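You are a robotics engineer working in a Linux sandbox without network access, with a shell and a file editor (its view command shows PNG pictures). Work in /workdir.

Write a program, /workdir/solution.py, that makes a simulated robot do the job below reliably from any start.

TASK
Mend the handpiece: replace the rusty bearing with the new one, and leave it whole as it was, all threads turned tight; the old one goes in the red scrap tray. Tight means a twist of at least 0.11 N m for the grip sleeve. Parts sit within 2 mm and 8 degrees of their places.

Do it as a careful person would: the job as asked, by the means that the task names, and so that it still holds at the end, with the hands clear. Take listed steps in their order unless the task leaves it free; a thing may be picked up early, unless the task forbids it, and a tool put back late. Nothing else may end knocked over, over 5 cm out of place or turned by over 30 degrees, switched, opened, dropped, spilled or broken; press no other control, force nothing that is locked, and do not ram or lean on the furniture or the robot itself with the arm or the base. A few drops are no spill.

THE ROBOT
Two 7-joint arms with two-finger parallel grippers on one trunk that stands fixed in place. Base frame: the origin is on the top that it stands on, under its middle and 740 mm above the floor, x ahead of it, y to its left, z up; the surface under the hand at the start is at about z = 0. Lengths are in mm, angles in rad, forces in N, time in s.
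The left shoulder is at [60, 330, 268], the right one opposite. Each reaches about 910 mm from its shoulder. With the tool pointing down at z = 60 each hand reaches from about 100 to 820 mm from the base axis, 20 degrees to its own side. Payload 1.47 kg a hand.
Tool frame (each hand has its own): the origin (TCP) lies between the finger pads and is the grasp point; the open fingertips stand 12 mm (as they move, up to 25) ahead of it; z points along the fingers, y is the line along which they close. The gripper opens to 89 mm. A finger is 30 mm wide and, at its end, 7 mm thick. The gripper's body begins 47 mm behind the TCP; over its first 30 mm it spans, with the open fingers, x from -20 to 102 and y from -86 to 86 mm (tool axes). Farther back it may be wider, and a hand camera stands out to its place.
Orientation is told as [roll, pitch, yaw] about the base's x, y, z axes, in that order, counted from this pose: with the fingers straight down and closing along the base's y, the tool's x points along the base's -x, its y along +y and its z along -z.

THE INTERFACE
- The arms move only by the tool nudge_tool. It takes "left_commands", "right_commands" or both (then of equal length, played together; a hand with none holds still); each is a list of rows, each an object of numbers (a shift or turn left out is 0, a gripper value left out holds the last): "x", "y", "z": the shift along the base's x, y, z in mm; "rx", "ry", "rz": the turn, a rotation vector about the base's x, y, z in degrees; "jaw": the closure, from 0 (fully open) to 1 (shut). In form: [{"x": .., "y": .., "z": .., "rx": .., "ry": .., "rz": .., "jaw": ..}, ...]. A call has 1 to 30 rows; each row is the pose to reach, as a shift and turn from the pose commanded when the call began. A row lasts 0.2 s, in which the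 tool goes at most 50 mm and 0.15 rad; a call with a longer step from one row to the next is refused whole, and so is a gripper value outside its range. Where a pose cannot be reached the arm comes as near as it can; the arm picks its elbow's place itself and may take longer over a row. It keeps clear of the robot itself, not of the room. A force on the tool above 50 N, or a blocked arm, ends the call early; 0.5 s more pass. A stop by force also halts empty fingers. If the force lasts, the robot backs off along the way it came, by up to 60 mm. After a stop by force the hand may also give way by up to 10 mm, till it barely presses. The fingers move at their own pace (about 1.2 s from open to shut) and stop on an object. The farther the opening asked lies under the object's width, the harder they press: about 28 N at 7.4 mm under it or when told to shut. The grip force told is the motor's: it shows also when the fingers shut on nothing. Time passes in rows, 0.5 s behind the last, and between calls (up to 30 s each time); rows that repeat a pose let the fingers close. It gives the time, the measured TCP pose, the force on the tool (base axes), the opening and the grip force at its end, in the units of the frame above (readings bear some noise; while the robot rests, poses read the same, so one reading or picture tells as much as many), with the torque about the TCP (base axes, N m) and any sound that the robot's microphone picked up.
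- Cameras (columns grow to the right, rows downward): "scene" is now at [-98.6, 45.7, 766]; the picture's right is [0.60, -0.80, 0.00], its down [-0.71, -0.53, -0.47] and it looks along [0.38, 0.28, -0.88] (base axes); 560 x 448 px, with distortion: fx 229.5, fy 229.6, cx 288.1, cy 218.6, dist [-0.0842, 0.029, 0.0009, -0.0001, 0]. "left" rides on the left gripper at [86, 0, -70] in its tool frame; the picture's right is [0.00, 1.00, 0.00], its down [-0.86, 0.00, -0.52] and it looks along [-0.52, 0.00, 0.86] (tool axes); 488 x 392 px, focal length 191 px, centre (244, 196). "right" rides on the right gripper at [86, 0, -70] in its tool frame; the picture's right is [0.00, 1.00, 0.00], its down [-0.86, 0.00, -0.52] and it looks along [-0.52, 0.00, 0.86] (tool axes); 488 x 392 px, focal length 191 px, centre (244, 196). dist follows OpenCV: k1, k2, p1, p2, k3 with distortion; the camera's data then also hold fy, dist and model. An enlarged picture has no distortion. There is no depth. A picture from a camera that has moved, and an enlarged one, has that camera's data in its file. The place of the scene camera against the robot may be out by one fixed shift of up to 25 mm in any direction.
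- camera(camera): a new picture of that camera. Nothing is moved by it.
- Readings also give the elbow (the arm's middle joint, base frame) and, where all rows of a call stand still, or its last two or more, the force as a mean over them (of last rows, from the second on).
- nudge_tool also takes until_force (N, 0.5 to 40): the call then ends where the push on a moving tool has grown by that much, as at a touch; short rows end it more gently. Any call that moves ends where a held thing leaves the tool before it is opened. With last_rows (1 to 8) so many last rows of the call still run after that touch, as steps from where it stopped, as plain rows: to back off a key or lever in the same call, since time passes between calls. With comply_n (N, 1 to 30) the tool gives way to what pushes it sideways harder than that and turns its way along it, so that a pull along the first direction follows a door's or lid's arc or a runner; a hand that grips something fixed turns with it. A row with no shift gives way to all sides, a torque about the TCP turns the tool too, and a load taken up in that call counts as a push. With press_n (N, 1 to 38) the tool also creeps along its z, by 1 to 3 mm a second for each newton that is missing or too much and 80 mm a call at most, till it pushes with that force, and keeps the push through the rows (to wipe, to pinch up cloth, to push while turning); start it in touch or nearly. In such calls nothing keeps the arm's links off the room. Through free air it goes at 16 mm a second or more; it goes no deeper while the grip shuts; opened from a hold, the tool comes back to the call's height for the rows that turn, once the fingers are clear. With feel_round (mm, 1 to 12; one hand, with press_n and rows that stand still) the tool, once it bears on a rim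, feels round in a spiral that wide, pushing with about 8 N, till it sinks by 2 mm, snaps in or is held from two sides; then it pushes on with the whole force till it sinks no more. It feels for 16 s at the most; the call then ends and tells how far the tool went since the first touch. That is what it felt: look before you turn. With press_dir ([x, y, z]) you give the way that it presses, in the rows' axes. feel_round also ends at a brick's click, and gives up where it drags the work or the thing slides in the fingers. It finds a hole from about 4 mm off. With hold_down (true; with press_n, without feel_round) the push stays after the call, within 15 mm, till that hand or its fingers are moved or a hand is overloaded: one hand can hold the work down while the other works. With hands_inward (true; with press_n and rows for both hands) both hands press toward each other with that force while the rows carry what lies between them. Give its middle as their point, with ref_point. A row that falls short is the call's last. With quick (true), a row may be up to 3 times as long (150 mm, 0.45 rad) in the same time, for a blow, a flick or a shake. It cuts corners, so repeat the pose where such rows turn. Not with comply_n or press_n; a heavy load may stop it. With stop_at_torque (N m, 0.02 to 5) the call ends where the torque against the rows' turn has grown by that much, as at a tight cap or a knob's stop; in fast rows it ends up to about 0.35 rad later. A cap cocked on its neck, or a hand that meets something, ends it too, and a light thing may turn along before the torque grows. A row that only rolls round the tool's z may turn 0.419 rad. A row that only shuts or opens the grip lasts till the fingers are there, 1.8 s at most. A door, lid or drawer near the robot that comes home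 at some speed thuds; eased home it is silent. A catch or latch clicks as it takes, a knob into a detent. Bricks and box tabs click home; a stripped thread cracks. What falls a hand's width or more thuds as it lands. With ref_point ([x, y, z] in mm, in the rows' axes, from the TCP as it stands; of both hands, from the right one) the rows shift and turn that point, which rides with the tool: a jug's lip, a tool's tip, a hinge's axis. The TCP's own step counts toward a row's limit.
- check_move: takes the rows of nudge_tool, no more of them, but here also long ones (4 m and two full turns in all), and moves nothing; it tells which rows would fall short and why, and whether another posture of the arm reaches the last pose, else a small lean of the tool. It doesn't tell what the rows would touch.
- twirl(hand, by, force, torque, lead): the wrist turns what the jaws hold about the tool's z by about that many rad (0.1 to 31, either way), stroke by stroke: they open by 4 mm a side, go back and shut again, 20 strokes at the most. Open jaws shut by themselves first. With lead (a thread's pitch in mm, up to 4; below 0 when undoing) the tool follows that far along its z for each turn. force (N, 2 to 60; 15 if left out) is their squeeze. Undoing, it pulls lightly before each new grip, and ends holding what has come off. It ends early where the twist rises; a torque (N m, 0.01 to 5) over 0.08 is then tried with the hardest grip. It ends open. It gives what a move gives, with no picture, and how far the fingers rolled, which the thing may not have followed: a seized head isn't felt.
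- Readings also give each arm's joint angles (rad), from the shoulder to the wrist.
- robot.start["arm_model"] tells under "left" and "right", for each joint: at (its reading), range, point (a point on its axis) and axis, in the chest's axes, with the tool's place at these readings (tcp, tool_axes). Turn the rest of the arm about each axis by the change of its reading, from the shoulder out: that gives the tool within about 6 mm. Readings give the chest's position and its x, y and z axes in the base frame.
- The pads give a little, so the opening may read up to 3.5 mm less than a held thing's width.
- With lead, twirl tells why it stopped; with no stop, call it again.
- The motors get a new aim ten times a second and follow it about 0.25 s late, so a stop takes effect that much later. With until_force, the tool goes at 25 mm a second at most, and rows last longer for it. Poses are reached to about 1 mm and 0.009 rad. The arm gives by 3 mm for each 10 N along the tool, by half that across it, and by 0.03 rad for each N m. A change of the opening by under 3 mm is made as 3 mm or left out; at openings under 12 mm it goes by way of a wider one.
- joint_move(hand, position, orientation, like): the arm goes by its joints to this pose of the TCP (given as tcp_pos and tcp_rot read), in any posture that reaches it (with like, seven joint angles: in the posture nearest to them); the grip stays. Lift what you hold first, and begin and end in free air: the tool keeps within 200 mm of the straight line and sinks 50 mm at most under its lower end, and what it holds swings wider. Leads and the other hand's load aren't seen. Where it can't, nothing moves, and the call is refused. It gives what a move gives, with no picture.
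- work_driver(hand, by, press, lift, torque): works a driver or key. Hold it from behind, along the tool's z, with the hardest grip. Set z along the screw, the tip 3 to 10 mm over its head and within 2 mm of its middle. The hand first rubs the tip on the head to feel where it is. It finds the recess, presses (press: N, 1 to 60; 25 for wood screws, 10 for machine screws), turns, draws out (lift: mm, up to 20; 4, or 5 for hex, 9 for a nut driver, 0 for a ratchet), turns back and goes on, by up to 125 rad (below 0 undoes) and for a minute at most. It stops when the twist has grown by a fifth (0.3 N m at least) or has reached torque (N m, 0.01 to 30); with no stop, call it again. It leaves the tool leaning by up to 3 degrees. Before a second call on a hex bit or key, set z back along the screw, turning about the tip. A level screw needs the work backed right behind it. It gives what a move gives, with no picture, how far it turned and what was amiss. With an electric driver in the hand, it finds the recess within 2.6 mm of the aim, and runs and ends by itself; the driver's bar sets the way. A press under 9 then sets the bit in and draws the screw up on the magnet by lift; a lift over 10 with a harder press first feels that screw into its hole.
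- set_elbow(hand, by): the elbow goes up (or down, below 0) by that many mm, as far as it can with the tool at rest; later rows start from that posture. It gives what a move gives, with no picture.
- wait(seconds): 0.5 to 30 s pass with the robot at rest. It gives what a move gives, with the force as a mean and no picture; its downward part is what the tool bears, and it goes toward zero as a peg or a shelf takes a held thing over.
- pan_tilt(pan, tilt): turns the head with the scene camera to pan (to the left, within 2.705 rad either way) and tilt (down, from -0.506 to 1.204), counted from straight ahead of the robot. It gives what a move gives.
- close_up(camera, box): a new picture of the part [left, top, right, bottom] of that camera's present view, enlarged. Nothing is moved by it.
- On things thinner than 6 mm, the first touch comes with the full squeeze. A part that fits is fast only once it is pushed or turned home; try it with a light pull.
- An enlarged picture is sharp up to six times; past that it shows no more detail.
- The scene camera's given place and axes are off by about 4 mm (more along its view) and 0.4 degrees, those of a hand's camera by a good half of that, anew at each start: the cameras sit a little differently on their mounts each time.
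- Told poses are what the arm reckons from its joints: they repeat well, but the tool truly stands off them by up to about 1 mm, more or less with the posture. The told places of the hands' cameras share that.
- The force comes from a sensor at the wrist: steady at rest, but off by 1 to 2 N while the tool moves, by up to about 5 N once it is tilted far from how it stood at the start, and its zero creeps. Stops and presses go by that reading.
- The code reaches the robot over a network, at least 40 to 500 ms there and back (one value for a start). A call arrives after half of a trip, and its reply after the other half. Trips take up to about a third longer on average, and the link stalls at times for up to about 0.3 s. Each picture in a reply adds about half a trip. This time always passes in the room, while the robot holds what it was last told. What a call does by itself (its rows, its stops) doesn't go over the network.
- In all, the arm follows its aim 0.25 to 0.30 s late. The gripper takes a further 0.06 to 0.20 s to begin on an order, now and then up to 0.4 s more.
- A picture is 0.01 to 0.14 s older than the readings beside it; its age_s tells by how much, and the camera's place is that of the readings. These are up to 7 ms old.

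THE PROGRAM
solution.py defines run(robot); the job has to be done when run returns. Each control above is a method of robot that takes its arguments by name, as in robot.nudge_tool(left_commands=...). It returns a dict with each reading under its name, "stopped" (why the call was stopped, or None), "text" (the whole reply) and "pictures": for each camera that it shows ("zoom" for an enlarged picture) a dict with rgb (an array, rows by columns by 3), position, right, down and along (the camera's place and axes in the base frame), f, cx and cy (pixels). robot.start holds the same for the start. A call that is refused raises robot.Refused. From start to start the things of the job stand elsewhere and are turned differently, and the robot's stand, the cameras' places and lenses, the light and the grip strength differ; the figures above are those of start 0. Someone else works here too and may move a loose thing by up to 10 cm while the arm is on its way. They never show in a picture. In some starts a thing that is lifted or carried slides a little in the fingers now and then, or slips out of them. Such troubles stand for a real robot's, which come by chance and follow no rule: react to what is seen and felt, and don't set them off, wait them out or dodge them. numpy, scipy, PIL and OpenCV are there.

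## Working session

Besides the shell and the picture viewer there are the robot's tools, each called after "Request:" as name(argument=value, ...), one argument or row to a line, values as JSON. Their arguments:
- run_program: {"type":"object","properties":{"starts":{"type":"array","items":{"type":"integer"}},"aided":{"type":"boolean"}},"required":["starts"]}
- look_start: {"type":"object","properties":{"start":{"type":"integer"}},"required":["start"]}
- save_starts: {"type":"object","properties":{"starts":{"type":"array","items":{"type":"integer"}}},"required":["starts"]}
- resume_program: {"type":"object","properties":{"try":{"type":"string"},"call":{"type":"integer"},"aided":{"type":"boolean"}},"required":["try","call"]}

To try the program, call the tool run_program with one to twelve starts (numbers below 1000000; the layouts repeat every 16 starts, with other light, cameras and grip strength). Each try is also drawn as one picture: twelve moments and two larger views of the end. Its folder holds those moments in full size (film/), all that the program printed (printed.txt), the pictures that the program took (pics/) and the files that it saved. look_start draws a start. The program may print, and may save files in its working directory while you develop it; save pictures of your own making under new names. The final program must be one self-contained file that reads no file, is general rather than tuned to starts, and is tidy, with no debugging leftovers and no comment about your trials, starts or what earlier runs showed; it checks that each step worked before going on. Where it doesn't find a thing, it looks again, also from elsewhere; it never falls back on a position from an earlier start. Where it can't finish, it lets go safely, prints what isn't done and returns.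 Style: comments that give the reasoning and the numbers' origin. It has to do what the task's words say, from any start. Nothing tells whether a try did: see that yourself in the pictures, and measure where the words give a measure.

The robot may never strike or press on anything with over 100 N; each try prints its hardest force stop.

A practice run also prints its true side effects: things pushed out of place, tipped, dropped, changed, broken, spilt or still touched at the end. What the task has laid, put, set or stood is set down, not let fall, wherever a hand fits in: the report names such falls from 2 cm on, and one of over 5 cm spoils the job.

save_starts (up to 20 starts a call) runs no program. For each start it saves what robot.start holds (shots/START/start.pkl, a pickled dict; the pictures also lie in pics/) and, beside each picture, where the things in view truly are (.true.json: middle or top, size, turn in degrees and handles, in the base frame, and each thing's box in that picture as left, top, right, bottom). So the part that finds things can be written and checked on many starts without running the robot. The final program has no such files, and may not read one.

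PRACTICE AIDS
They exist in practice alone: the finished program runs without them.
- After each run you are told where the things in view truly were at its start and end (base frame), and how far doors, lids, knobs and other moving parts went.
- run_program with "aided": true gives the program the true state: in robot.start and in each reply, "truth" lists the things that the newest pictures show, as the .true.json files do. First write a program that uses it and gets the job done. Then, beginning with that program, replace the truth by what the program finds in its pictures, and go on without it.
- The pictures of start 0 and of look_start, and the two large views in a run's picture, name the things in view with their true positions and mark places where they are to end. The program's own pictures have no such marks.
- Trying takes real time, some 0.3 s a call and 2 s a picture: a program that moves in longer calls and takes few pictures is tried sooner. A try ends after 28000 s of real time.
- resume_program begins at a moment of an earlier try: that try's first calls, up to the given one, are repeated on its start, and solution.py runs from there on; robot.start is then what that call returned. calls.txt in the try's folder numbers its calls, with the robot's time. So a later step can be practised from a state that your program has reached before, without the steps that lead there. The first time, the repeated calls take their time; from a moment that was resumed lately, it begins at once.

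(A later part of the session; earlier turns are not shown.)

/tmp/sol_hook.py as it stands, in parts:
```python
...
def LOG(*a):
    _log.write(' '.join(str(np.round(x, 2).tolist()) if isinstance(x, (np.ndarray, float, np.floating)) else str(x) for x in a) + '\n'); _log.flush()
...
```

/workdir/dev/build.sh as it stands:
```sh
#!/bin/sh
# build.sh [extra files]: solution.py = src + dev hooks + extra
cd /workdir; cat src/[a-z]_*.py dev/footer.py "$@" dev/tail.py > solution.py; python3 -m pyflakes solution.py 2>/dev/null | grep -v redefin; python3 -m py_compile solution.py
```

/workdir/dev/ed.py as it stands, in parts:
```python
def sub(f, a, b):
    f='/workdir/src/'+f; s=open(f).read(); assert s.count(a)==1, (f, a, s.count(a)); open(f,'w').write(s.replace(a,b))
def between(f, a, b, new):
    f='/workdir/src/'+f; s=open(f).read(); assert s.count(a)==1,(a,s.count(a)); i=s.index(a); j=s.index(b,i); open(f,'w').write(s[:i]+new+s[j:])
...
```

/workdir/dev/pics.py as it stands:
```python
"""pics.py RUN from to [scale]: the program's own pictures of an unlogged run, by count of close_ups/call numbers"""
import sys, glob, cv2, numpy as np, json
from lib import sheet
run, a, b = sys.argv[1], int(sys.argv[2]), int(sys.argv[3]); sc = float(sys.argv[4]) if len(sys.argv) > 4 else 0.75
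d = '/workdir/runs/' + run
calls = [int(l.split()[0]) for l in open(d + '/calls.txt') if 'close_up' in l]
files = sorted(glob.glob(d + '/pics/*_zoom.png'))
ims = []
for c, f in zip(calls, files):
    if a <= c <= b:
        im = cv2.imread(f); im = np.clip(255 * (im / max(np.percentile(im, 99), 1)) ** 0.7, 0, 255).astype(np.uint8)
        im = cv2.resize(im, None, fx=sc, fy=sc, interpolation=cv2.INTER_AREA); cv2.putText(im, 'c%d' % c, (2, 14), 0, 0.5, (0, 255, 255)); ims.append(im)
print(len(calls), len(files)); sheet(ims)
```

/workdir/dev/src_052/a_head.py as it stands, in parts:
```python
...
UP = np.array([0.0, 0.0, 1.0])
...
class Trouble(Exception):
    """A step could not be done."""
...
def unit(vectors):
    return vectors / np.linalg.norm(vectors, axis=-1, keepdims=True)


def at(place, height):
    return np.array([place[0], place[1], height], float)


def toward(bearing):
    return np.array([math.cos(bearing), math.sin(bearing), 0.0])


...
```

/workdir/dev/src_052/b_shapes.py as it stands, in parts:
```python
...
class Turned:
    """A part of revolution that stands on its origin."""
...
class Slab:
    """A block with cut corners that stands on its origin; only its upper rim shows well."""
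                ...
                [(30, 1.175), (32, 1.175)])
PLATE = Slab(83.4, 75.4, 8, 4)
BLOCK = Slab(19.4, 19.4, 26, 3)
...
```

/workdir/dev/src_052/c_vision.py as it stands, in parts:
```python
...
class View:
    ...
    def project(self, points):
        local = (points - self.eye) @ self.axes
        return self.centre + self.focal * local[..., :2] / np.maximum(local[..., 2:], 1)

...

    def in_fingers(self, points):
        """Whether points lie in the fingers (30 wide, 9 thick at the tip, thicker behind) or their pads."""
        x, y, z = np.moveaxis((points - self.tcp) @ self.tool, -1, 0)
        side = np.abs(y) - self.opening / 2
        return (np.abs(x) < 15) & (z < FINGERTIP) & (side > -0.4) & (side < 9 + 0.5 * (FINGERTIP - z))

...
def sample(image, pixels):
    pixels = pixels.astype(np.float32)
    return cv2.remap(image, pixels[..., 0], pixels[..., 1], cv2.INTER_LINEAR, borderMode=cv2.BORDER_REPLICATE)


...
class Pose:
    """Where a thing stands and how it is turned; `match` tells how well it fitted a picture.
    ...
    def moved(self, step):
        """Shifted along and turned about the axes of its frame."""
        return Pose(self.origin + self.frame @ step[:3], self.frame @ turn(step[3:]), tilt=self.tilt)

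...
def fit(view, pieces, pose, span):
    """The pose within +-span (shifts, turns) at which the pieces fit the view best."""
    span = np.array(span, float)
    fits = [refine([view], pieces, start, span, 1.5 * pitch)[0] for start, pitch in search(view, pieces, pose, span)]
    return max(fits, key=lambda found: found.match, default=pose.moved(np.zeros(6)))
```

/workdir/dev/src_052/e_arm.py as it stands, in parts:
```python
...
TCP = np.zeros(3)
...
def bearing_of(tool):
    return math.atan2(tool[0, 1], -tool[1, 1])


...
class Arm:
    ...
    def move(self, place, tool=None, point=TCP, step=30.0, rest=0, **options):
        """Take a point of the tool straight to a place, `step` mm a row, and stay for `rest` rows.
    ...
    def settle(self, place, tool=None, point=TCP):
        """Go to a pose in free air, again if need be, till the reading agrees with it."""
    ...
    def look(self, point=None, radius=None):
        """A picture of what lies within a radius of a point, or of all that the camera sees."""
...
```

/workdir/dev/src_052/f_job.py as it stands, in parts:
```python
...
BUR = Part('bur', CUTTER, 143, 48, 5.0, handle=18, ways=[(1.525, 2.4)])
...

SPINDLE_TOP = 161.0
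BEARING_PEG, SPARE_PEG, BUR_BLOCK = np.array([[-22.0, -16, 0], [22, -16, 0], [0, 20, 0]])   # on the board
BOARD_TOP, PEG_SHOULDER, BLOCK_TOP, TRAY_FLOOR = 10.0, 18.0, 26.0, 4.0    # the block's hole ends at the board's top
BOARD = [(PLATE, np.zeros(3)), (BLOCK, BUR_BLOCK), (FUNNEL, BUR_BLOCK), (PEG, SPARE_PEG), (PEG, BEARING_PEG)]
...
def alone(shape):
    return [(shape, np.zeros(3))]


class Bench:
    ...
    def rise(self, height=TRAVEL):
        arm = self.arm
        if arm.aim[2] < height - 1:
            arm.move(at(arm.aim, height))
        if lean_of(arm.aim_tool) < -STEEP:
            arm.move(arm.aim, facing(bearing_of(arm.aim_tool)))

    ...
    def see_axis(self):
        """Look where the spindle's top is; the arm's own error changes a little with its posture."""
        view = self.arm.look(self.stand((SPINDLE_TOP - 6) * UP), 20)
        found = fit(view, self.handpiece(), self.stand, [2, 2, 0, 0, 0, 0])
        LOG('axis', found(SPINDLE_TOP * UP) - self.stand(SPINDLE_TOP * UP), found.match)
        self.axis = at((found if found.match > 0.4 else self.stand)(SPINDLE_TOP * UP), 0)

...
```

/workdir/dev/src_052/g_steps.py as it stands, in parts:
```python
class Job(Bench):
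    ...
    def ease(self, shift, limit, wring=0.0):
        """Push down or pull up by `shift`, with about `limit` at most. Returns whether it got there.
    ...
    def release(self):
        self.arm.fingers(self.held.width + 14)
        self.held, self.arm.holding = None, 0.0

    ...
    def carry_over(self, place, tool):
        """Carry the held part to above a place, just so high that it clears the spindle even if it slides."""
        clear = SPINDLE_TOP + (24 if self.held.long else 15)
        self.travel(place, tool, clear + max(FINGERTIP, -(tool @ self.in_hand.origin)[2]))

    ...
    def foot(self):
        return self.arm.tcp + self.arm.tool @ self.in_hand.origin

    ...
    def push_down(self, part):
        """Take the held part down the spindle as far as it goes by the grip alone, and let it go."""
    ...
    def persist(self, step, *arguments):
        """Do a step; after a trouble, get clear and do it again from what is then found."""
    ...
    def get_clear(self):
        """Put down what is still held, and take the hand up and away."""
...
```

```bash
cd /workdir && grep -v "nudge_tool$" runs/052_start90/calls.txt | awk '{printf "%s:%s ", $1,$4}' | sed 's/close_up/C/g' | fold -w 200; echo; ./py dev/pics.py 052_start90 165 310 0.55; cp pics/m.png pics/m1.png;  grep -v "nudge_tool$" runs/052_start91/calls.txt | awk '{printf "%s:%s ", $1,$4}' | sed 's/close_up/C/g' | fold -w 200; echo; grep -v "nudge_tool$" runs/052_start89/calls.txt | awk '{printf "%s:%s ", $1,$4}' | sed 's/close_up/C/g' | fold -w 200; echo;  grep -v "nudge_tool$" runs/052_start81/calls.txt | awk '{printf "%s:%s ", $1,$4}' | sed 's/close_up/C/g' | fold -w 200
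```

```text
1:joint_move 2:joint_move 4:C 5:C 6:C 7:joint_move 8:joint_move 11:C 14:C 17:C 20:C 23:C 26:C 29:C 33:C 34:C 45:C 46:C 47:C 51:C 52:C 61:C 65:C 66:C 89:C 100:C 104:C 105:C 110:twirl 112:twirl 114:twir
l 116:twirl 118:twirl 120:twirl 122:twirl 132:C 142:C 146:C 147:C 162:C 172:C 173:C 189:C 199:C 210:C 214:C 220:C 224:C 225:C 226:C 227:C 230:C 233:C 236:C 239:C 240:C 243:C 246:C 249:C 252:C 253:C 25
4:C 255:C 256:C 257:C 258:C 259:C 262:C 266:C 270:C 274:C 278:C 282:C 286:C 287:C 290:C 294:C 297:C 298:C 301:C 302:C 307:C 318:C 320:C 353:C 357:C 358:C 364:C 372:C 377:C 383:C 387:C 388:C 394:C 405:
C 408:C 419:C 424:twirl 426:twirl 428:twirl 430:twirl 432:twirl 434:twirl 436:twirl 438:C 446:C 447:C 453:C 461:C 466:C 471:C 492:C 493:C 498:C 499:C 508:C 512:C 521:C 
100 100
1:joint_move 2:joint_move 4:C 5:C 6:C 7:C 8:joint_move 9:joint_move 12:C 15:C 18:C 21:C 24:C 27:C 30:C 34:C 35:C 48:C 49:C 50:C 54:C 55:C 66:C 70:C 71:C 88:C 96:C 100:C 101:C 109:twirl 111:twirl 113:t
wirl 115:twirl 117:twirl 119:twirl 121:twirl 131:C 138:C 142:C 143:C 155:C 156:C 159:C 163:C 167:C 170:C 179:wait 186:C 192:C 193:C 196:C 199:C 203:C 206:C 215:wait 222:C 234:C 235:C 238:C 242:C 246:C
 249:C 253:C 254:C 268:C 281:C 295:C 298:C 302:C 311:C 315:C 316:C 321:C 332:C 334:C 361:C 365:C 366:C 372:C 381:C 383:C 392:C 396:C 397:C 403:C 414:C 419:C 435:C 440:twirl 442:twirl 444:twirl 446:twi
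rl 448:twirl 450:twirl 452:twirl 454:C 463:C 464:C 470:C 481:C 486:C 494:C 513:C 514:C 519:C 520:C 531:C 536:C 548:C 
1:joint_move 2:joint_move 4:C 5:C 6:C 7:joint_move 8:joint_move 11:C 14:C 17:C 20:C 23:C 26:C 29:C 33:C 34:C 44:C 45:C 46:C 50:C 51:C 59:C 63:C 64:C 82:C 122:C 138:C 147:C 151:C 152:C 168:twirl 170:tw
irl 180:C 187:C 191:C 192:C 204:C 214:C 215:C 230:C 246:C 258:C 262:C 271:C 275:C 276:C 281:C 292:C 294:C 304:C 324:C 328:C 329:C 335:C 343:C 345:C 354:C 358:C 359:C 365:C 375:C 380:C 388:C 396:twirl 
398:twirl 400:twirl 402:twirl 404:twirl 406:twirl 408:twirl 410:C 424:C 425:C 431:C 439:C 444:C 450:C 471:C 472:C 476:C 477:C 488:C 490:C 507:C 
1:joint_move 2:joint_move 4:C 5:C 6:C 7:C 8:joint_move 9:joint_move 12:C 15:C 18:C 21:C 24:C 27:C 30:C 34:C 35:C 46:C 47:C 48:C 52:C 53:C 61:C 65:C 66:C 85:C 92:C 96:C 97:C 105:twirl 107:twirl 109:twi
rl 111:twirl 113:twirl 115:twirl 117:twirl 127:C 137:C 141:C 142:C 157:C 165:C 166:C 182:C 195:C 207:C 211:C 220:C 224:C 225:C 230:C 238:C 243:C 254:C 275:C 279:C 280:C 286:C 295:C 300:C 309:C 313:C 3
14:C 320:C 328:C 333:C 340:C 347:twirl 349:twirl 351:twirl 353:twirl 355:twirl 357:twirl 359:twirl 361:C 375:C 376:C 382:C 391:C 392:C 395:C 399:C 403:C 406:C 415:wait 422:C 434:C 435:C 438:C 442:C 44
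6:C 449:C 452:C 453:C 459:C 467:C 472:C 477:C 500:C 501:C 506:C 507:C 515:C 517:C 531:C 
```

View /workdir/pics/m1.png

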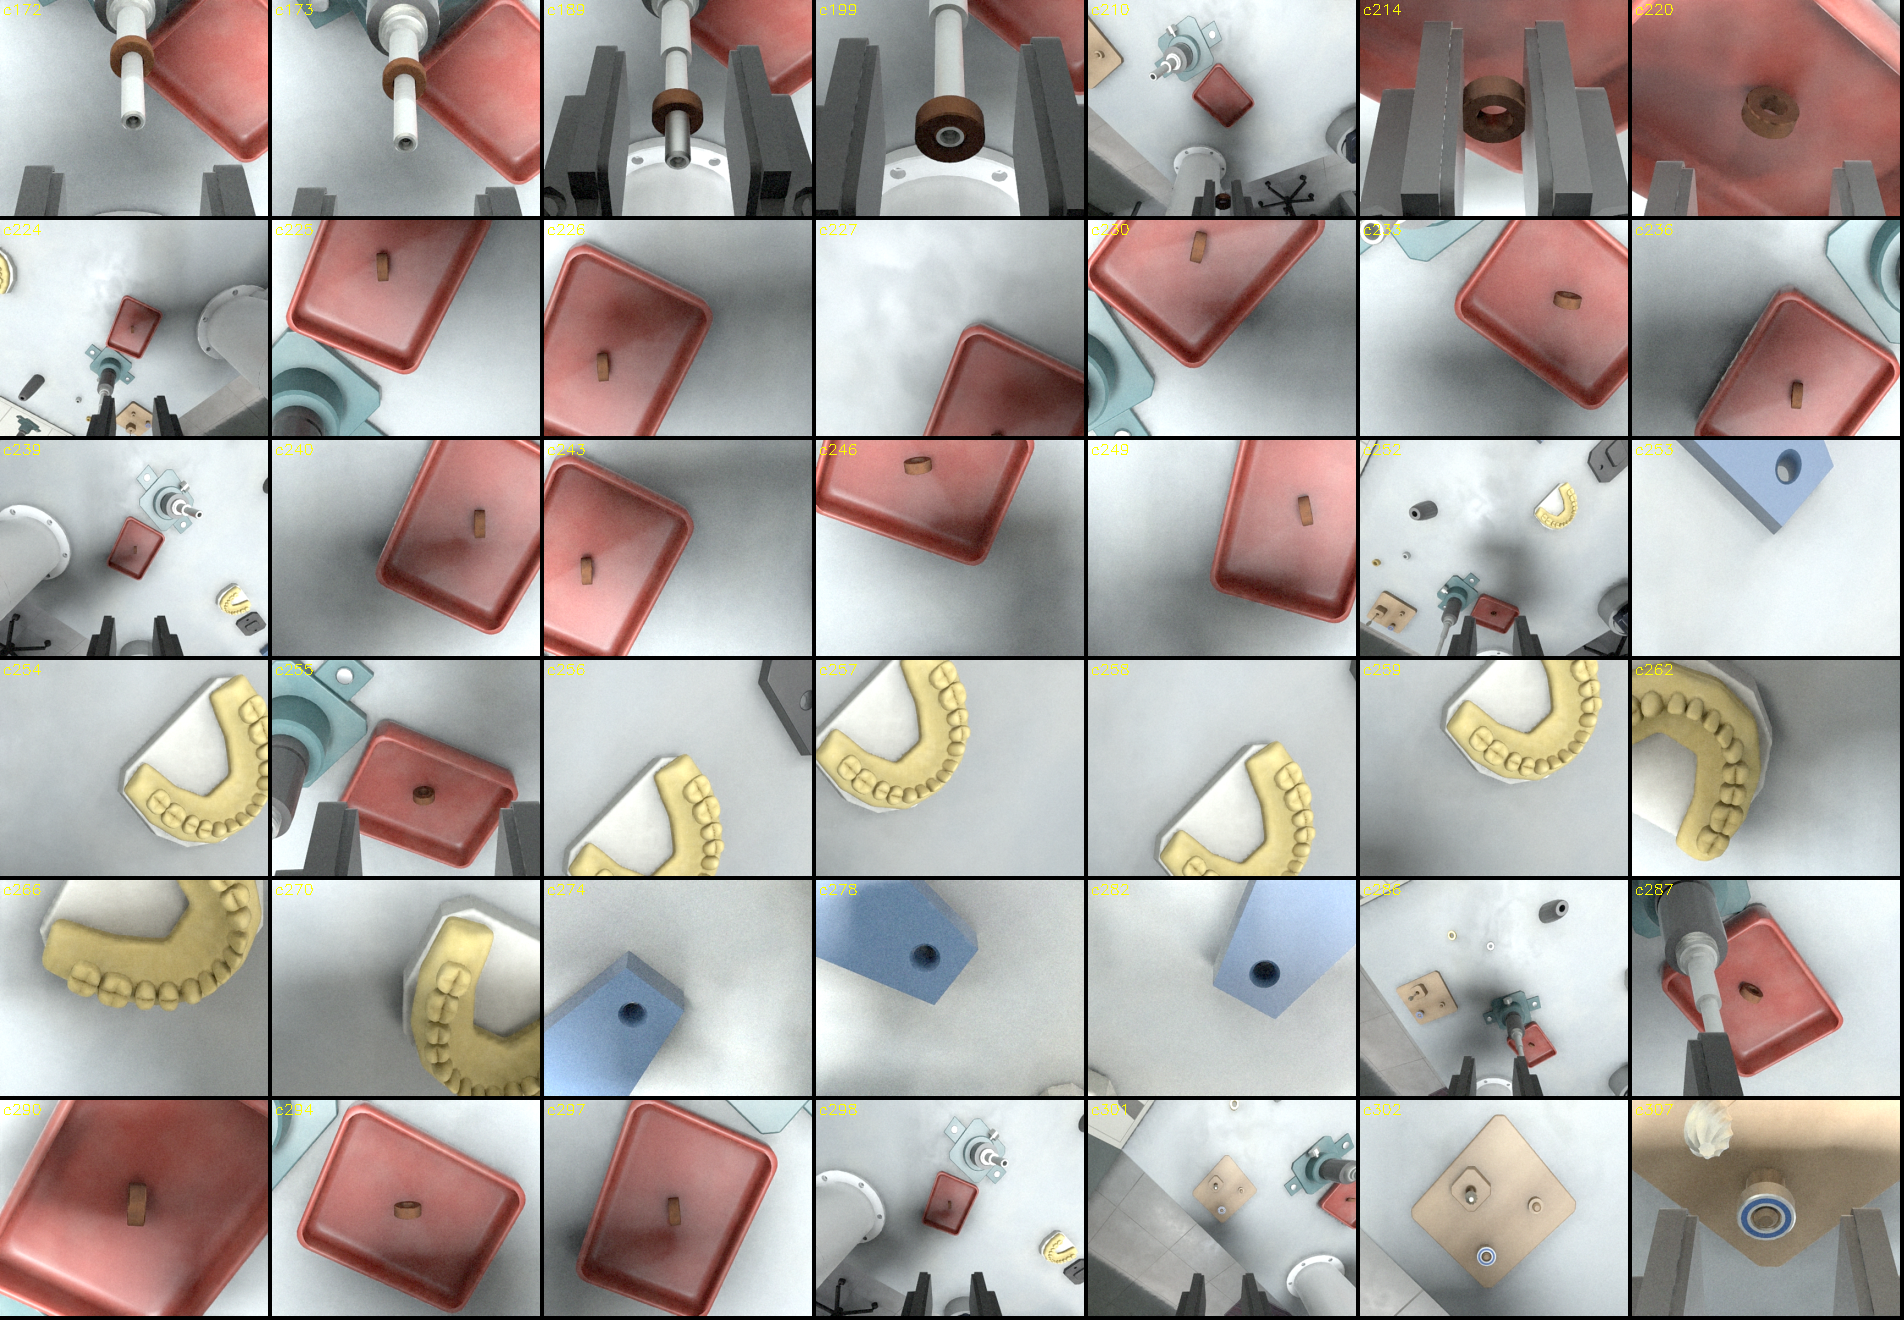

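```bash
cd /workdir && cat dev/ed.py; sed -n 66,124p src/g_steps.py; sed -n 238,268p src/g_steps.py; grep -n "def persist" -A14 src/g_steps.py; grep -n "def settle" -A10 src/e_arm.py; grep -n "def judge" -A12 src/f_job.py
```

```text
def sub(f, a, b):
    f='/workdir/src/'+f; s=open(f).read(); assert s.count(a)==1, (f, a, s.count(a)); open(f,'w').write(s.replace(a,b))
def between(f, a, b, new):
    f='/workdir/src/'+f; s=open(f).read(); assert s.count(a)==1,(a,s.count(a)); i=s.index(a); j=s.index(b,i); open(f,'w').write(s[:i]+new+s[j:])
A,B,C,D,E,F,G='a_head.py','b_shapes.py','c_vision.py','d_plan.py','e_arm.py','f_job.py','g_steps.py'
        self.in_hand = Pose((foot - arm.tcp) @ arm.tool * [1, 0, 1], facing(0, math.atan2(-x, -z)).T)
        self.held, self.laying, arm.holding = part, None, width

    def release(self):
        self.arm.fingers(self.held.width + 14)
        self.held, self.arm.holding = None, 0.0

    def note_drop(self):
        """If the held part has left the fingers, it counts as lost from where the hand is."""
        if self.held and self.arm.emptied():
            self.lose(self.held, self.arm.tcp)
            self.held, self.arm.holding = None, 0.0

    def held_lean(self):
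        """The tool's lean at which the held part is upright."""
        return lean_of(self.in_hand.axes.T)

    def see_held(self):
        """Measure how far the held part has slid down in the fingers since it was gripped."""
        arm, part = self.arm, self.held
        view = arm.look(arm.tcp + arm.tool @ self.in_hand(part.shape.height / 2 * UP), 0.45 * part.shape.height + 13)
        pads = min(part.lead - 15, part.shape.height / 2 + 20) * UP
        span = 12 if part.long else 9    # from 4 mm up to as far down as it can go without falling
        guess = Pose(view.tcp + view.tool @ self.in_hand(pads - (span - 4) * UP), view.tool @ self.in_hand.axes)
        found = fit(view, [(part.shape, -pads)], guess, [0, 0.6, span, 0.015, 0, 0])
        LOG('held', part.name, (found(-pads) - view.tcp) @ view.tool, found.match, 'was', self.in_hand.origin)
        if found.match > 0.35:
            self.in_hand.origin = (found(-pads) - view.tcp) @ view.tool

    def carry_over(self, place, tool):
        """Carry the held part to above a place, just so high that it clears the spindle even if it slides."""
        clear = SPINDLE_TOP + (24 if self.held.long else 15)
        self.travel(place, tool, clear + max(FINGERTIP, -(tool @ self.in_hand.origin)[2]))

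    def carry_to(self, foot, tool):
        self.arm.settle(foot, tool, self.in_hand.origin)

    def foot(self):
        return self.arm.tcp + self.arm.tool @ self.in_hand.origin

    def lower(self, height, **options):
        """Lower the held part's foot to a height. Returns the foot's height at a touch, or None."""
        met = self.touch(self.arm.tcp[2] + height - self.foot()[2], **options)
        return None if met is None else self.foot()[2]

    def feel_in(self, mouth, tool, pitch, eased):
        """Lower the held part 5 mm into or over a mouth. From its rim, try again a little aside."""
        for radius, angle in [(0, 0)] + [(1, k * 1.05) for k in range(6)] + [(2, k * 0.63) for k in range(10)]:
            aside = pitch * radius * toward(bearing_of(tool) + angle)
            self.carry_to(mouth + aside + 5 * UP, tool)
            self.unloaded = self.arm.force.copy()
            met = self.lower(mouth[2] - 5, step=0.6)
            LOG('entry', self.held.name, aside, met)
            if met is None or (eased and self.ease(-3, eased, wring=0.4)):
                return
            self.arm.move(self.arm.aim + 4 * UP, loaded=True)
            self.see_held()
        raise Trouble('the %s does not find its way in' % self.held.name)

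        self.in_hand.origin[0] = 0

    def put_on(self, part):
        """Thread the held part over the spindle's top, or the bur into it, and let it go there."""
        tool = self.work_tool(self.held_lean())
        self.carry_over(self.axis, tool)
        self.see_held()
        self.carry_to(at(self.axis, SPINDLE_TOP + 15), tool)
        if self.held_lean() > -STEEP:    # from a level hand, the part hides the spindle
            self.see_axis()
        # The chamfers catch a part that is up to 0.9 mm off. A bearing is a tight fit from the start.
        self.feel_in(at(self.axis, SPINDLE_TOP), tool, 1.0, 15 if part is NEW else 8)
        self.push_down(part)
        self.mounted.append(part)

    def push_down(self, part):
        """Take the held part down the spindle as far as it goes by the grip alone, and let it go."""
        goal = part.seat + part.rests
        if part is NEW:
            # A leaning hand only starts the bearing; it is wrung home with an upright one.
            self.ease(-3 if self.held_lean() > 0.02 else goal - 1 - self.foot()[2], 17, wring=0.6)
        while part is not NEW and self.foot()[2] > goal + 1:
            if self.foot()[2] < goal + 6 or self.lower(goal + 4, step=2.5, force=4) is None:
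                self.lower(goal - 1.5, step=0.6)
            if self.foot()[2] > goal + 1 and not self.ease(-min(self.foot()[2] - goal, 4), 10, wring=0.3):
                break
        if part is BUR:
            self.ease(-3, 8)
        LOG('down', part.name, self.foot()[2])
        self.release()

561:    def persist(self, step, *arguments):
562-        """Do a step; after a trouble, get clear and do it again from what is then found."""
563-        for attempts_left in range(5, -1, -1):
564-            LOG('==== step', step.__name__, *[a.name for a in arguments], attempts_left)
565-            try:
566-                return step(*arguments)
567-            except Trouble as trouble:
568-                LOG('TROUBLE', trouble)
569-                self.note_drop()
570-                self.arm.look()  #DEV
571-                if not attempts_left or not self.arm:
572-                    raise
573-                self.rise()
574-
575-    def let_go(self):
120:    def settle(self, place, tool=None, point=TCP):
121-        """Go to a pose in free air, again if need be, till the reading agrees with it."""
122-        tool = self.aim_tool if tool is None else tool
123-        for _ in range(4):
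124-            if not self.move(place, tool, point, rest=1):
125-                raise Trouble('the hand was stopped on its way to %s' % np.round(place))
126-            if np.linalg.norm(self.tcp + self.tool @ point - place) < 0.45:
127-                break
128-
129-    def polar(self, place):
130-        """The azimuth and the distance of a place from the shoulder."""
19:    def judge(self, views, pose):
20-        """Any straight edge passes for the bur's shank, so the blue band on it must show as well."""
21-        if self.shape is CUTTER:
22-            bands = []
23-            for view in views:
24-                colours = np.log(sample(view.tone, view.project(pose(np.outer(np.arange(-14, 12), UP)))[None])[0])
25-                blue = 2 * (colours[:, 2] - colours[:, 0])    # log B/R along it; the band is 5 to 7 mm past the middle
26-                bands.append(blue[18:23].max() - max(np.median(blue[:14]), blue[-1]))
27-            pose.match += np.clip(np.mean(bands) - 0.2, -0.4, 0.1) * 2
28-        return pose
29-
30-
31-# Each lead gives the deepest grip that keeps the pads on the part alone and the fingertips off what lies under it.
```

```bash
cd /workdir && cat > /tmp/e.py <<'E'
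from ed import *
sub(B, "PLATE = Slab(", "TIP = Turned([(0, 0.9), (0.3, 1.175), (7, 1.175)], 0, [(0.3, 1.175)])    # the end of the bur's shank\nPLATE = Slab(")
sub(C, "    def in_fingers(self, points):", '''    def blueness(self, points):
        """Log B/R of the colours at points."""
        colours = np.log(sample(self.tone, self.project(points)[None])[0])
        return 2 * (colours[:, 2] - colours[:, 0])    # twice, as the tone is a square root

    def in_fingers(self, points):''')
between(F, "            bands = []\n", "            pose.match +=", '''            # The band is 5 to 7 mm past the middle.
            blues = [view.blueness(pose(np.outer(np.arange(-14, 12), UP))) for view in views]
            bands = [blue[18:23].max() - max(np.median(blue[:14]), blue[-1]) for blue in blues]
''')
sub(F, "SPINDLE_TOP = 161.0\n", "SPINDLE_TOP = 161.0\nBAND, HEAD = 31.0, 44.0    # how far the bur's blue band and the widest place of its head are from its tip\n")
sub(E, '''    def settle(self, place, tool=None, point=TCP):''', '''    def settle(self, place, tool=None, point=TCP, **options):''')
sub(E, '''self.move(place, tool, point, rest=1):
                raise''', '''self.move(place, tool, point, rest=1, **options):
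                raise''')
between(G, "    def see_held(self):", "    def carry_over(", '''    def held_pose(self):
        return Pose(self.foot(), self.arm.tool @ self.in_hand.axes)

    def note_held(self, pose):
        arm = self.arm
        self.in_hand = Pose((pose.origin - arm.tcp) @ arm.tool, arm.tool.T @ pose.axes)

    def see_held(self):
        """Measure how far the held part has slid down in the fingers since it was gripped."""
        part = self.held
        view = self.arm.look(self.held_pose()(part.shape.height / 2 * UP), 0.45 * part.shape.height + 13)
        pose = self.held_pose()
        was = self.in_hand.origin  #DEV
        if part is BUR:
            # The pads' edges look like its shank, so go by the blue band, on the side that faces the camera.
            slides = np.arange(-8, 22, 0.25)
            blue = view.blueness(pose(np.outer(BAND - slides, UP)) + TIP.radius * unit(at(view.eye - pose.origin, 0)))
            blue = np.convolve(blue - np.median(blue), np.hanning(9) / 4, 'same')
            slide = np.average(slides, weights=np.maximum(blue - blue.max() / 2, 1e-6))
            LOG('band', slide, blue.max())
            if blue.max() > 0.08 and abs(slide) > 2.2:    # less than that comes of how it leaned when gripped
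                self.note_held(Pose(pose(-slide * UP), pose.axes))
        else:
            pads = min(part.lead - 15, part.shape.height / 2 + 20) * UP
            span = 12 if part.long else 9    # from 4 mm up to as far down as it can go without falling
            guess = Pose(pose(pads - (span - 4) * UP), pose.axes)
            found = fit(view, [(part.shape, -pads)], guess, [0, 0.6, span, 0.015, 0, 0])
            if found.match > 0.35:
                self.note_held(Pose(found(-pads), pose.axes))
        LOG('held', part.name, self.in_hand.origin, 1.0 if part is BUR else found.match, 'was', was)

    def see_tip(self):
        """The bur swivels in the fingers on its round head, so look closely where its tip is."""
        view = self.arm.look(self.foot(), 10)
        pose = self.held_pose()
        found = fit(view, alone(TIP), pose, [3, 3, 0, 0, 0, 0])
        LOG('tip', (found.origin - pose.origin) @ pose.axes, found.match)
        if found.match > 0.6:
            shift = (found.origin - pose.origin) @ pose.axes
            self.note_held(pose.moved(np.r_[shift, np.cross(shift, UP) / HEAD]))

''')
sub(G, "        self.arm.settle(foot, tool, self.in_hand.origin)\n", "        self.arm.settle(foot, tool, self.in_hand.origin, step=4, until_force=6)\n")
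sub(G, '''            aside = pitch * radius * toward(bearing_of(tool) + angle)
''', '''            if self.held is BUR:
                self.see_tip()
            aside = pitch * radius * toward(bearing_of(tool) + angle)
''')
sub(G, "            self.arm.move(self.arm.aim + 4 * UP, loaded=True)\n            self.see_held()", "            self.arm.move(self.arm.aim + 16 * UP, step=8, loaded=True)\n            self.see_held()")
sub(G, '''        self.push_down(part)
        self.mounted.append(part)
''', '''        self.push_down(part)
        if self.foot()[2] < part.seat - 3:
            raise Trouble('the %s has gone past the spindle' % part.name)
        self.release()
        self.mounted.append(part)
''')
sub(G, "as far as it goes by the grip alone, and let it go.", "as far as it goes by the grip alone.")
sub(G, '''        if part is BUR:
            self.ease(-3, 8)
        LOG('down', part.name, self.foot()[2])
        self.release()
''', '''        if part is BUR:    # till it bottoms in the spindle
            self.ease(min(goal - 5 - self.foot()[2], -1), 8)
        LOG('down', part.name, self.foot()[2])
''')
sub(G, '''            self.push_down(part)
        else:
            raise Trouble('the %s does not go down''', '''            self.push_down(part)
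            self.release()
        else:
            raise Trouble('the %s does not go down''')
sub(G, '''                    raise
                self.rise()
''', '''                    raise
                if self.held in self.mounted:
                    self.release()
                self.rise()
''')
E
./py /tmp/e.py && ./py dev/final.py; grep -n "push_down\|held_lean()" src/g_steps.py; grep -n "def get_clear" -A10 src/g_steps.py
```

```text
unused edges eye
once __call__
1693 lines
273:        tool = self.work_tool(self.held_lean())
277:        if self.held_lean() > -STEEP:    # from a level hand, the part hides the spindle
281:        self.push_down(part)
287:    def push_down(self, part):
292:            self.ease(-3 if self.held_lean() > 0.02 else goal - 1 - self.foot()[2], 17, wring=0.6)
311:            self.push_down(part)
400:        place, tool = self.go_over('board', BUR_BLOCK, BOARD_TOP + BUR.lead, self.held_lean())
436:            self.park(*self.choose_spot(part, self.held_lean()))
619:    def get_clear(self):
620-        """Put down what is still held, and take the hand up and away."""
621-        for step in (self.put_away, self.let_go, self.rise, lambda: self.rise(400)):
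622-            try:
623-                step()
624-            except Trouble as trouble:
625-                print('While getting clear:', trouble)
626-                self.note_drop()
627-
628-    def work(self):
629-        steps = [('find the handpiece, the parts board and the scrap tray', self.survey),
```

```bash
cd /workdir && cat > /tmp/e.py <<'E'
from ed import *
sub(G, '''                if self.held in self.mounted:
                    self.release()
                self.rise()
''', '''                self.rise()
''')
sub(G, '''                self.arm.look()  #DEV
''', '''                self.arm.look()  #DEV
                if self.held in self.mounted:
                    self.release()
''')
E
./py /tmp/e.py; cat > dev/cycle.py <<'E'

# ---- dev: bur out and in again, with aiming errors ----
import random as _rnd
_err = [np.zeros(3)]
_sa = Job.see_axis
def _sa2(self):
    _sa(self)
    if self.held is BUR: self.axis = self.axis + _err[0]
Job.see_axis = _sa2
def _work(self):
    rng = _rnd.Random(int(np.sum(self.arms[0].robot.start['pictures']['left']['rgb'])))
    self.persist(self.survey); self.persist(self.measure_camera)
    for k in range(6):
        _err[0] = toward(rng.uniform(0, 6.28)) * rng.uniform(1.0, 1.5) * (k % 2)
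        LOG('@@ cycle', k, _err[0])
        self.persist(self.remove, BUR); self.persist(self.install, BUR)
        self.see_axis()
    self.get_clear(); print('cycles done')
Job.work = _work
E
dev/build.sh dev/cycle.py
```

```text
(no output)
```

Request:
run_program(
  starts=[81,84,89,73,79,64,68,72,57,76,65,32],
  aided=true,
)

```text
start 81: the program ran to its end; ended at 1244 s after 903 calls; force stops 0; side effects: none; picture: runs/054_start81/film.png
truly, at the start (base frame, mm): new bearing middle [214.0, 292.0, 21.0], turned -110.0 degrees; grip sleeve middle [265.0, 172.0, 118.0], turned -90.0 degrees; dust cap middle [265.0, 172.0, 156.0], turned -90.0 degrees; scrap top [187.0, 152.0, 4.0], turned -180.0 degrees
truly, at the end (base frame, mm): new bearing middle [215.0, 291.0, 21.0], turned -111.0 degrees; trimming bur middle [265.0, 172.0, 169.0], turned -105.0 degrees; grip sleeve middle [265.0, 172.0, 118.0], turned -90.0 degrees; dust cap middle [265.0, 172.0, 156.0], turned -88.0 degrees; scrap top [187.0, 152.0, 4.0], turned -180.0 degrees; red scrap tray middle [187.0, 152.0, 10.0], turned -180.0 degrees; parts board middle [222.0, 265.0, 13.0], turned -111.0 degrees; handpiece leaflet middle [586.0, 170.0, 133.0], turned -90.0 degrees
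cycles done

start 84: the program ran to its end; ended at 1596 s after 1013 calls; force stops 0; side effects: none; picture: runs/054_start84/film.png
truly, at the start (base frame, mm): trimming bur middle [215.0, 422.0, 169.0], turned -90.0 degrees; grip sleeve middle [215.0, 422.0, 118.0], turned -90.0 degrees; dust cap middle [215.0, 422.0, 156.0], turned -90.0 degrees; scrap top [106.0, 592.0, 4.0], turned 3.0 degrees
truly, at the end (base frame, mm): trimming bur middle [215.0, 422.0, 169.0], turned -82.0 degrees; grip sleeve middle [215.0, 422.0, 118.0], turned -90.0 degrees; dust cap middle [215.0, 422.0, 156.0], turned -88.0 degrees; scrap top [106.0, 592.0, 4.0], turned 3.0 degrees; parts board middle [309.0, 465.0, 13.0], turned -104.0 degrees; handpiece leaflet middle [534.0, 422.0, 133.0], turned -90.0 degrees; red scrap tray middle [106.0, 592.0, 10.0], turned 3.0 degrees; flask clamp middle [245.0, -685.0, 103.0], turned -90.0 degrees
cycles done

start 89: the program ran to its end; ended at 703 s after 494 calls; force stops 0; side effects: none; picture: runs/054_start89/film.png
truly, at the start (base frame, mm): grip sleeve middle [165.0, 172.0, 118.0], turned -90.0 degrees; scrap top [223.0, 96.0, 4.0], turned -143.0 degrees; handpiece leaflet middle [507.0, 167.0, 133.0], turned -90.0 degrees; upper articulator frame middle [303.0, -100.0, 10.0], turned -90.0 degrees; red scrap tray middle [223.0, 96.0, 10.0], turned -143.0 degrees; articulator leaflet middle [529.0, -270.0, 133.0], turned -90.0 degrees
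truly, at the end (base frame, mm): trimming bur middle [165.0, 172.0, 169.0], turned 9.0 degrees; grip sleeve middle [165.0, 172.0, 118.0], turned -90.0 degrees; dust cap middle [165.0, 172.0, 156.0], turned -90.0 degrees; scrap top [223.0, 96.0, 4.0], turned -143.0 degrees; red scrap tray middle [223.0, 96.0, 10.0], turned -143.0 degrees; parts board middle [72.0, 176.0, 13.0], turned -86.0 degrees; plaster mould middle [155.0, -651.0, 14.0], turned -90.0 degrees; guide pin middle [314.0, -554.0, 61.0], turned -90.0 degrees; gold flask bottom middle [155.0, -773.0, 17.0], turned -90.0 degrees; yellow lower cast middle [149.0, -57.0, 17.0], turned -90.0 degrees
cycles done

start 73: the program ran to its end; ended at 869 s after 625 calls; force stops 0; side effects: none; picture: runs/054_start73/film.png
truly, at the start (base frame, mm): trimming bur middle [165.0, 172.0, 169.0], turned -90.0 degrees; grip sleeve middle [165.0, 172.0, 118.0], turned -90.0 degrees; dust cap middle [165.0, 172.0, 156.0], turned -90.0 degrees; scrap top [223.0, 96.0, 4.0], turned -143.0 degrees; handpiece leaflet middle [507.0, 167.0, 133.0], turned -90.0 degrees; upper articulator frame middle [303.0, -100.0, 10.0], turned -90.0 degrees
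truly, at the end (base frame, mm): trimming bur middle [165.0, 172.0, 169.0], turned -35.0 degrees; grip sleeve middle [165.0, 172.0, 118.0], turned -90.0 degrees; dust cap middle [165.0, 172.0, 156.0], turned -87.0 degrees; scrap top [223.0, 96.0, 4.0], turned -143.0 degrees; red scrap tray middle [223.0, 96.0, 10.0], turned -143.0 degrees; parts board middle [71.0, 178.0, 13.0], turned -85.0 degrees; guide pin middle [314.0, -554.0, 61.0], turned -90.0 degrees; plaster mould middle [155.0, -651.0, 14.0], turned -90.0 degrees; gold flask bottom middle [155.0, -773.0, 17.0], turned -90.0 degrees; yellow lower cast middle [149.0, -57.0, 17.0], turned -90.0 degrees
cycles done

start 79: the program ran to its end; ended at 732 s after 495 calls; force stops 0; side effects: none; picture: runs/054_start79/film.png
truly, at the start (base frame, mm): new bearing middle [191.0, 319.0, 21.0], turned -93.0 degrees; trimming bur middle [265.0, 172.0, 169.0], turned -90.0 degrees; grip sleeve middle [265.0, 172.0, 118.0], turned -90.0 degrees; dust cap middle [265.0, 172.0, 156.0], turned -90.0 degrees; scrap top [351.0, 194.0, 4.0], turned -9.0 degrees
truly, at the end (base frame, mm): new bearing middle [193.0, 319.0, 21.0], turned -92.0 degrees; trimming bur middle [265.0, 172.0, 169.0], turned -104.0 degrees; grip sleeve middle [265.0, 172.0, 118.0], turned -90.0 degrees; dust cap middle [265.0, 172.0, 156.0], turned -90.0 degrees; scrap top [351.0, 194.0, 4.0], turned -9.0 degrees; red scrap tray middle [351.0, 194.0, 10.0], turned -9.0 degrees; parts board middle [208.0, 297.0, 13.0], turned -92.0 degrees; handpiece leaflet middle [584.0, 172.0, 133.0], turned -90.0 degrees; yellow lower cast middle [249.0, -57.0, 17.0], turned -90.0 degrees
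cycles done

start 64: the program ran to its end; ended at 1013 s after 750 calls; force stops 0; side effects: none; picture: runs/054_start64/film.png
truly, at the start (base frame, mm): new bearing middle [158.0, 237.0, 21.0], turned -82.0 degrees; trimming bur middle [265.0, 172.0, 169.0], turned -90.0 degrees; grip sleeve middle [265.0, 172.0, 118.0], turned -90.0 degrees; dust cap middle [265.0, 172.0, 156.0], turned -90.0 degrees; scrap top [225.0, 88.0, 4.0], turned -18.0 degrees; red scrap tray middle [225.0, 88.0, 10.0], turned -18.0 degrees; yellow lower cast middle [249.0, -57.0, 17.0], turned -90.0 degrees; handpiece leaflet middle [584.0, 172.0, 133.0], turned -90.0 degrees; upper articulator frame middle [403.0, -100.0, 10.0], turned -90.0 degrees; black mounting plate middle [250.0, -152.0, 7.0], turned -90.0 degrees; parts board middle [177.0, 218.0, 13.0], turned -82.0 degrees
truly, at the end (base frame, mm): new bearing middle [160.0, 235.0, 21.0], turned -83.0 degrees; trimming bur middle [265.0, 172.0, 169.0], turned 120.0 degrees; grip sleeve middle [265.0, 172.0, 118.0], turned -90.0 degrees; dust cap middle [265.0, 172.0, 156.0], turned -87.0 degrees; scrap top [225.0, 88.0, 4.0], turned -18.0 degrees; red scrap tray middle [225.0, 88.0, 10.0], turned -18.0 degrees; parts board middle [178.0, 215.0, 13.0], turned -83.0 degrees; handpiece leaflet middle [584.0, 172.0, 133.0], turned -90.0 degrees
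cycles done

start 68: the program ran to its end; ended at 1017 s after 754 calls; force stops 0; side effects: none; picture: runs/054_start68/film.png
truly, at the start (base frame, mm): new bearing middle [302.0, 488.0, 21.0], turned -104.0 degrees; trimming bur middle [215.0, 422.0, 169.0], turned -90.0 degrees; grip sleeve middle [215.0, 422.0, 118.0], turned -90.0 degrees; dust cap middle [215.0, 422.0, 156.0], turned -90.0 degrees; scrap top [106.0, 592.0, 4.0], turned 3.0 degrees; lower articulator frame middle [250.0, -20.0, 14.0], turned -90.0 degrees; red post middle [364.0, -136.0, 50.0], turned -90.0 degrees; cross bar middle [385.0, -20.0, 4.0], turned -90.0 degrees; upper articulator frame middle [353.0, 150.0, 10.0], turned -90.0 degrees; articulator leaflet middle [579.0, -20.0, 133.0], turned -90.0 degrees; red scrap tray middle [106.0, 592.0, 10.0], turned 3.0 degrees; black mounting plate middle [200.0, 98.0, 7.0], turned -90.0 degrees; pin table middle [316.0, -136.0, 15.0], turned -90.0 degrees; yellow lower cast middle [199.0, 193.0, 17.0], turned -90.0 degrees
truly, at the end (base frame, mm): trimming bur middle [215.0, 422.0, 169.0], turned -82.0 degrees; grip sleeve middle [215.0, 422.0, 118.0], turned -90.0 degrees; dust cap middle [215.0, 422.0, 156.0], turned -93.0 degrees; scrap top [106.0, 592.0, 4.0], turned 3.0 degrees; parts board middle [313.0, 464.0, 13.0], turned -103.0 degrees; red scrap tray middle [106.0, 592.0, 10.0], turned 3.0 degrees; handpiece leaflet middle [534.0, 422.0, 133.0], turned -90.0 degrees; flask clamp middle [245.0, -685.0, 103.0], turned -90.0 degrees; yellow lower cast middle [199.0, 193.0, 17.0], turned -90.0 degrees
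cycles done

start 72: the program ran to its end; ended at 878 s after 670 calls; force stops 0; side effects: none; picture: runs/054_start72/film.png
truly, at the start (base frame, mm): new bearing middle [211.0, 295.0, 21.0], turned -84.0 degrees; trimming bur middle [265.0, 172.0, 169.0], turned -90.0 degrees; grip sleeve middle [265.0, 172.0, 118.0], turned -90.0 degrees; dust cap middle [265.0, 172.0, 156.0], turned -90.0 degrees; scrap top [302.0, 82.0, 4.0], turned -132.0 degrees; parts board middle [229.0, 275.0, 13.0], turned -84.0 degrees; red scrap tray middle [302.0, 82.0, 10.0], turned -132.0 degrees; yellow lower cast middle [249.0, -57.0, 17.0], turned -90.0 degrees
truly, at the end (base frame, mm): new bearing middle [212.0, 296.0, 21.0], turned -83.0 degrees; trimming bur middle [265.0, 172.0, 169.0], turned -106.0 degrees; grip sleeve middle [265.0, 172.0, 118.0], turned -90.0 degrees; dust cap middle [265.0, 172.0, 156.0], turned -92.0 degrees; scrap top [302.0, 82.0, 4.0], turned -132.0 degrees; red scrap tray middle [302.0, 82.0, 10.0], turned -132.0 degrees; parts board middle [230.0, 277.0, 13.0], turned -83.0 degrees; handpiece leaflet middle [584.0, 172.0, 133.0], turned -90.0 degrees; yellow lower cast middle [249.0, -57.0, 17.0], turned -90.0 degrees
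cycles done

start 57: the program ran to its end; ended at 925 s after 604 calls; force stops 0; side effects: none; picture: runs/054_start57/film.png
truly, at the start (base frame, mm): trimming bur middle [165.0, 172.0, 169.0], turned -90.0 degrees; grip sleeve middle [165.0, 172.0, 118.0], turned -90.0 degrees; dust cap middle [165.0, 172.0, 156.0], turned -90.0 degrees; scrap top [223.0, 96.0, 4.0], turned -143.0 degrees; handpiece leaflet middle [507.0, 167.0, 133.0], turned -90.0 degrees
truly, at the end (base frame, mm): trimming bur middle [165.0, 172.0, 169.0], turned -36.0 degrees; grip sleeve middle [165.0, 172.0, 118.0], turned -90.0 degrees; dust cap middle [165.0, 172.0, 156.0], turned -87.0 degrees; scrap top [223.0, 96.0, 4.0], turned -143.0 degrees; parts board middle [71.0, 180.0, 13.0], turned -84.0 degrees; red scrap tray middle [223.0, 96.0, 10.0], turned -143.0 degrees; guide pin middle [314.0, -554.0, 61.0], turned -90.0 degrees; plaster mould middle [155.0, -651.0, 14.0], turned -90.0 degrees; gold flask bottom middle [155.0, -773.0, 17.0], turned -90.0 degrees
cycles done

start 76: the program ran to its end; ended at 1091 s after 711 calls; force stops 0; side effects: none; picture: runs/054_start76/film.png
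truly, at the start (base frame, mm): new bearing middle [356.0, 242.0, 21.0], turned -85.0 degrees; trimming bur middle [265.0, 172.0, 169.0], turned -90.0 degrees; grip sleeve middle [265.0, 172.0, 118.0], turned -90.0 degrees; dust cap middle [265.0, 172.0, 156.0], turned -90.0 degrees; scrap top [265.0, 59.0, 4.0], turned -90.0 degrees; handpiece leaflet middle [584.0, 172.0, 133.0], turned -90.0 degrees; upper articulator frame middle [403.0, -100.0, 10.0], turned -90.0 degrees; red scrap tray middle [265.0, 59.0, 10.0], turned -90.0 degrees; yellow lower cast middle [249.0, -57.0, 17.0], turned -90.0 degrees; parts board middle [374.0, 221.0, 13.0], turned -85.0 degrees; black mounting plate middle [250.0, -152.0, 7.0], turned -90.0 degrees
truly, at the end (base frame, mm): new bearing middle [356.0, 241.0, 21.0], turned -86.0 degrees; trimming bur middle [265.0, 172.0, 169.0], turned 74.0 degrees; grip sleeve middle [265.0, 172.0, 118.0], turned -90.0 degrees; dust cap middle [265.0, 172.0, 156.0], turned -89.0 degrees; scrap top [265.0, 59.0, 4.0], turned -90.0 degrees; red scrap tray middle [265.0, 59.0, 10.0], turned -90.0 degrees; parts board middle [373.0, 221.0, 13.0], turned -86.0 degrees; handpiece leaflet middle [584.0, 172.0, 133.0], turned -90.0 degrees
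cycles done

start 65: the program ran to its end; ended at 2282 s after 1443 calls; force stops 0; side effects: none; picture: runs/054_start65/film.png
truly, at the start (base frame, mm): new bearing middle [214.0, 293.0, 21.0], turned -110.0 degrees; trimming bur middle [265.0, 172.0, 169.0], turned -90.0 degrees; grip sleeve middle [265.0, 172.0, 118.0], turned -90.0 degrees; dust cap middle [265.0, 172.0, 156.0], turned -90.0 degrees; scrap top [187.0, 152.0, 4.0], turned -180.0 degrees; parts board middle [221.0, 266.0, 13.0], turned -110.0 degrees; handpiece leaflet middle [586.0, 171.0, 133.0], turned -90.0 degrees; red scrap tray middle [187.0, 152.0, 10.0], turned -180.0 degrees
truly, at the end (base frame, mm): new bearing middle [212.0, 294.0, 21.0], turned -109.0 degrees; trimming bur middle [250.0, 251.0, 36.0], turned -106.0 degrees; grip sleeve middle [265.0, 172.0, 118.0], turned -90.0 degrees; dust cap middle [265.0, 172.0, 156.0], turned -89.0 degrees; scrap top [187.0, 152.0, 4.0], turned -180.0 degrees; yellow lower cast middle [249.0, -57.0, 17.0], turned -90.0 degrees; black mounting plate middle [250.0, -152.0, 7.0], turned -90.0 degrees; upper articulator frame middle [403.0, -100.0, 10.0], turned -90.0 degrees; red scrap tray middle [187.0, 152.0, 10.0], turned -180.0 degrees; lower articulator frame middle [300.0, -270.0, 14.0], turned -90.0 degrees; cross bar middle [435.0, -270.0, 4.0], turned -90.0 degrees; parts board middle [220.0, 269.0, 13.0], turned -109.0 degrees; handpiece leaflet middle [586.0, 171.0, 133.0], turned -90.0 degrees; red post middle [414.0, -386.0, 50.0], turned -90.0 degrees; pin table middle [366.0, -386.0, 15.0], turned -90.0 degrees; orange mounting plate middle [255.0, -395.0, 15.0], turned -90.0 degrees
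EXC Trouble('the bur was not found')

start 32: the program ran to its end; ended at 787 s after 518 calls; force stops 0; side effects: none; picture: runs/054_start32/film.png
truly, at the start (base frame, mm): new bearing middle [158.0, 237.0, 21.0], turned -82.0 degrees; trimming bur middle [265.0, 172.0, 169.0], turned -90.0 degrees; grip sleeve middle [265.0, 172.0, 118.0], turned -90.0 degrees; dust cap middle [265.0, 172.0, 156.0], turned -90.0 degrees; scrap top [225.0, 88.0, 4.0], turned -18.0 degrees
truly, at the end (base frame, mm): new bearing middle [158.0, 236.0, 21.0], turned -82.0 degrees; trimming bur middle [265.0, 172.0, 169.0], turned -104.0 degrees; grip sleeve middle [265.0, 172.0, 118.0], turned -90.0 degrees; dust cap middle [265.0, 172.0, 156.0], turned -91.0 degrees; scrap top [225.0, 88.0, 4.0], turned -18.0 degrees; red scrap tray middle [225.0, 88.0, 10.0], turned -18.0 degrees; parts board middle [177.0, 217.0, 13.0], turned -82.0 degrees; handpiece leaflet middle [584.0, 172.0, 133.0], turned -90.0 degrees; yellow lower cast middle [249.0, -57.0, 17.0], turned -90.0 degrees
cycles done
```

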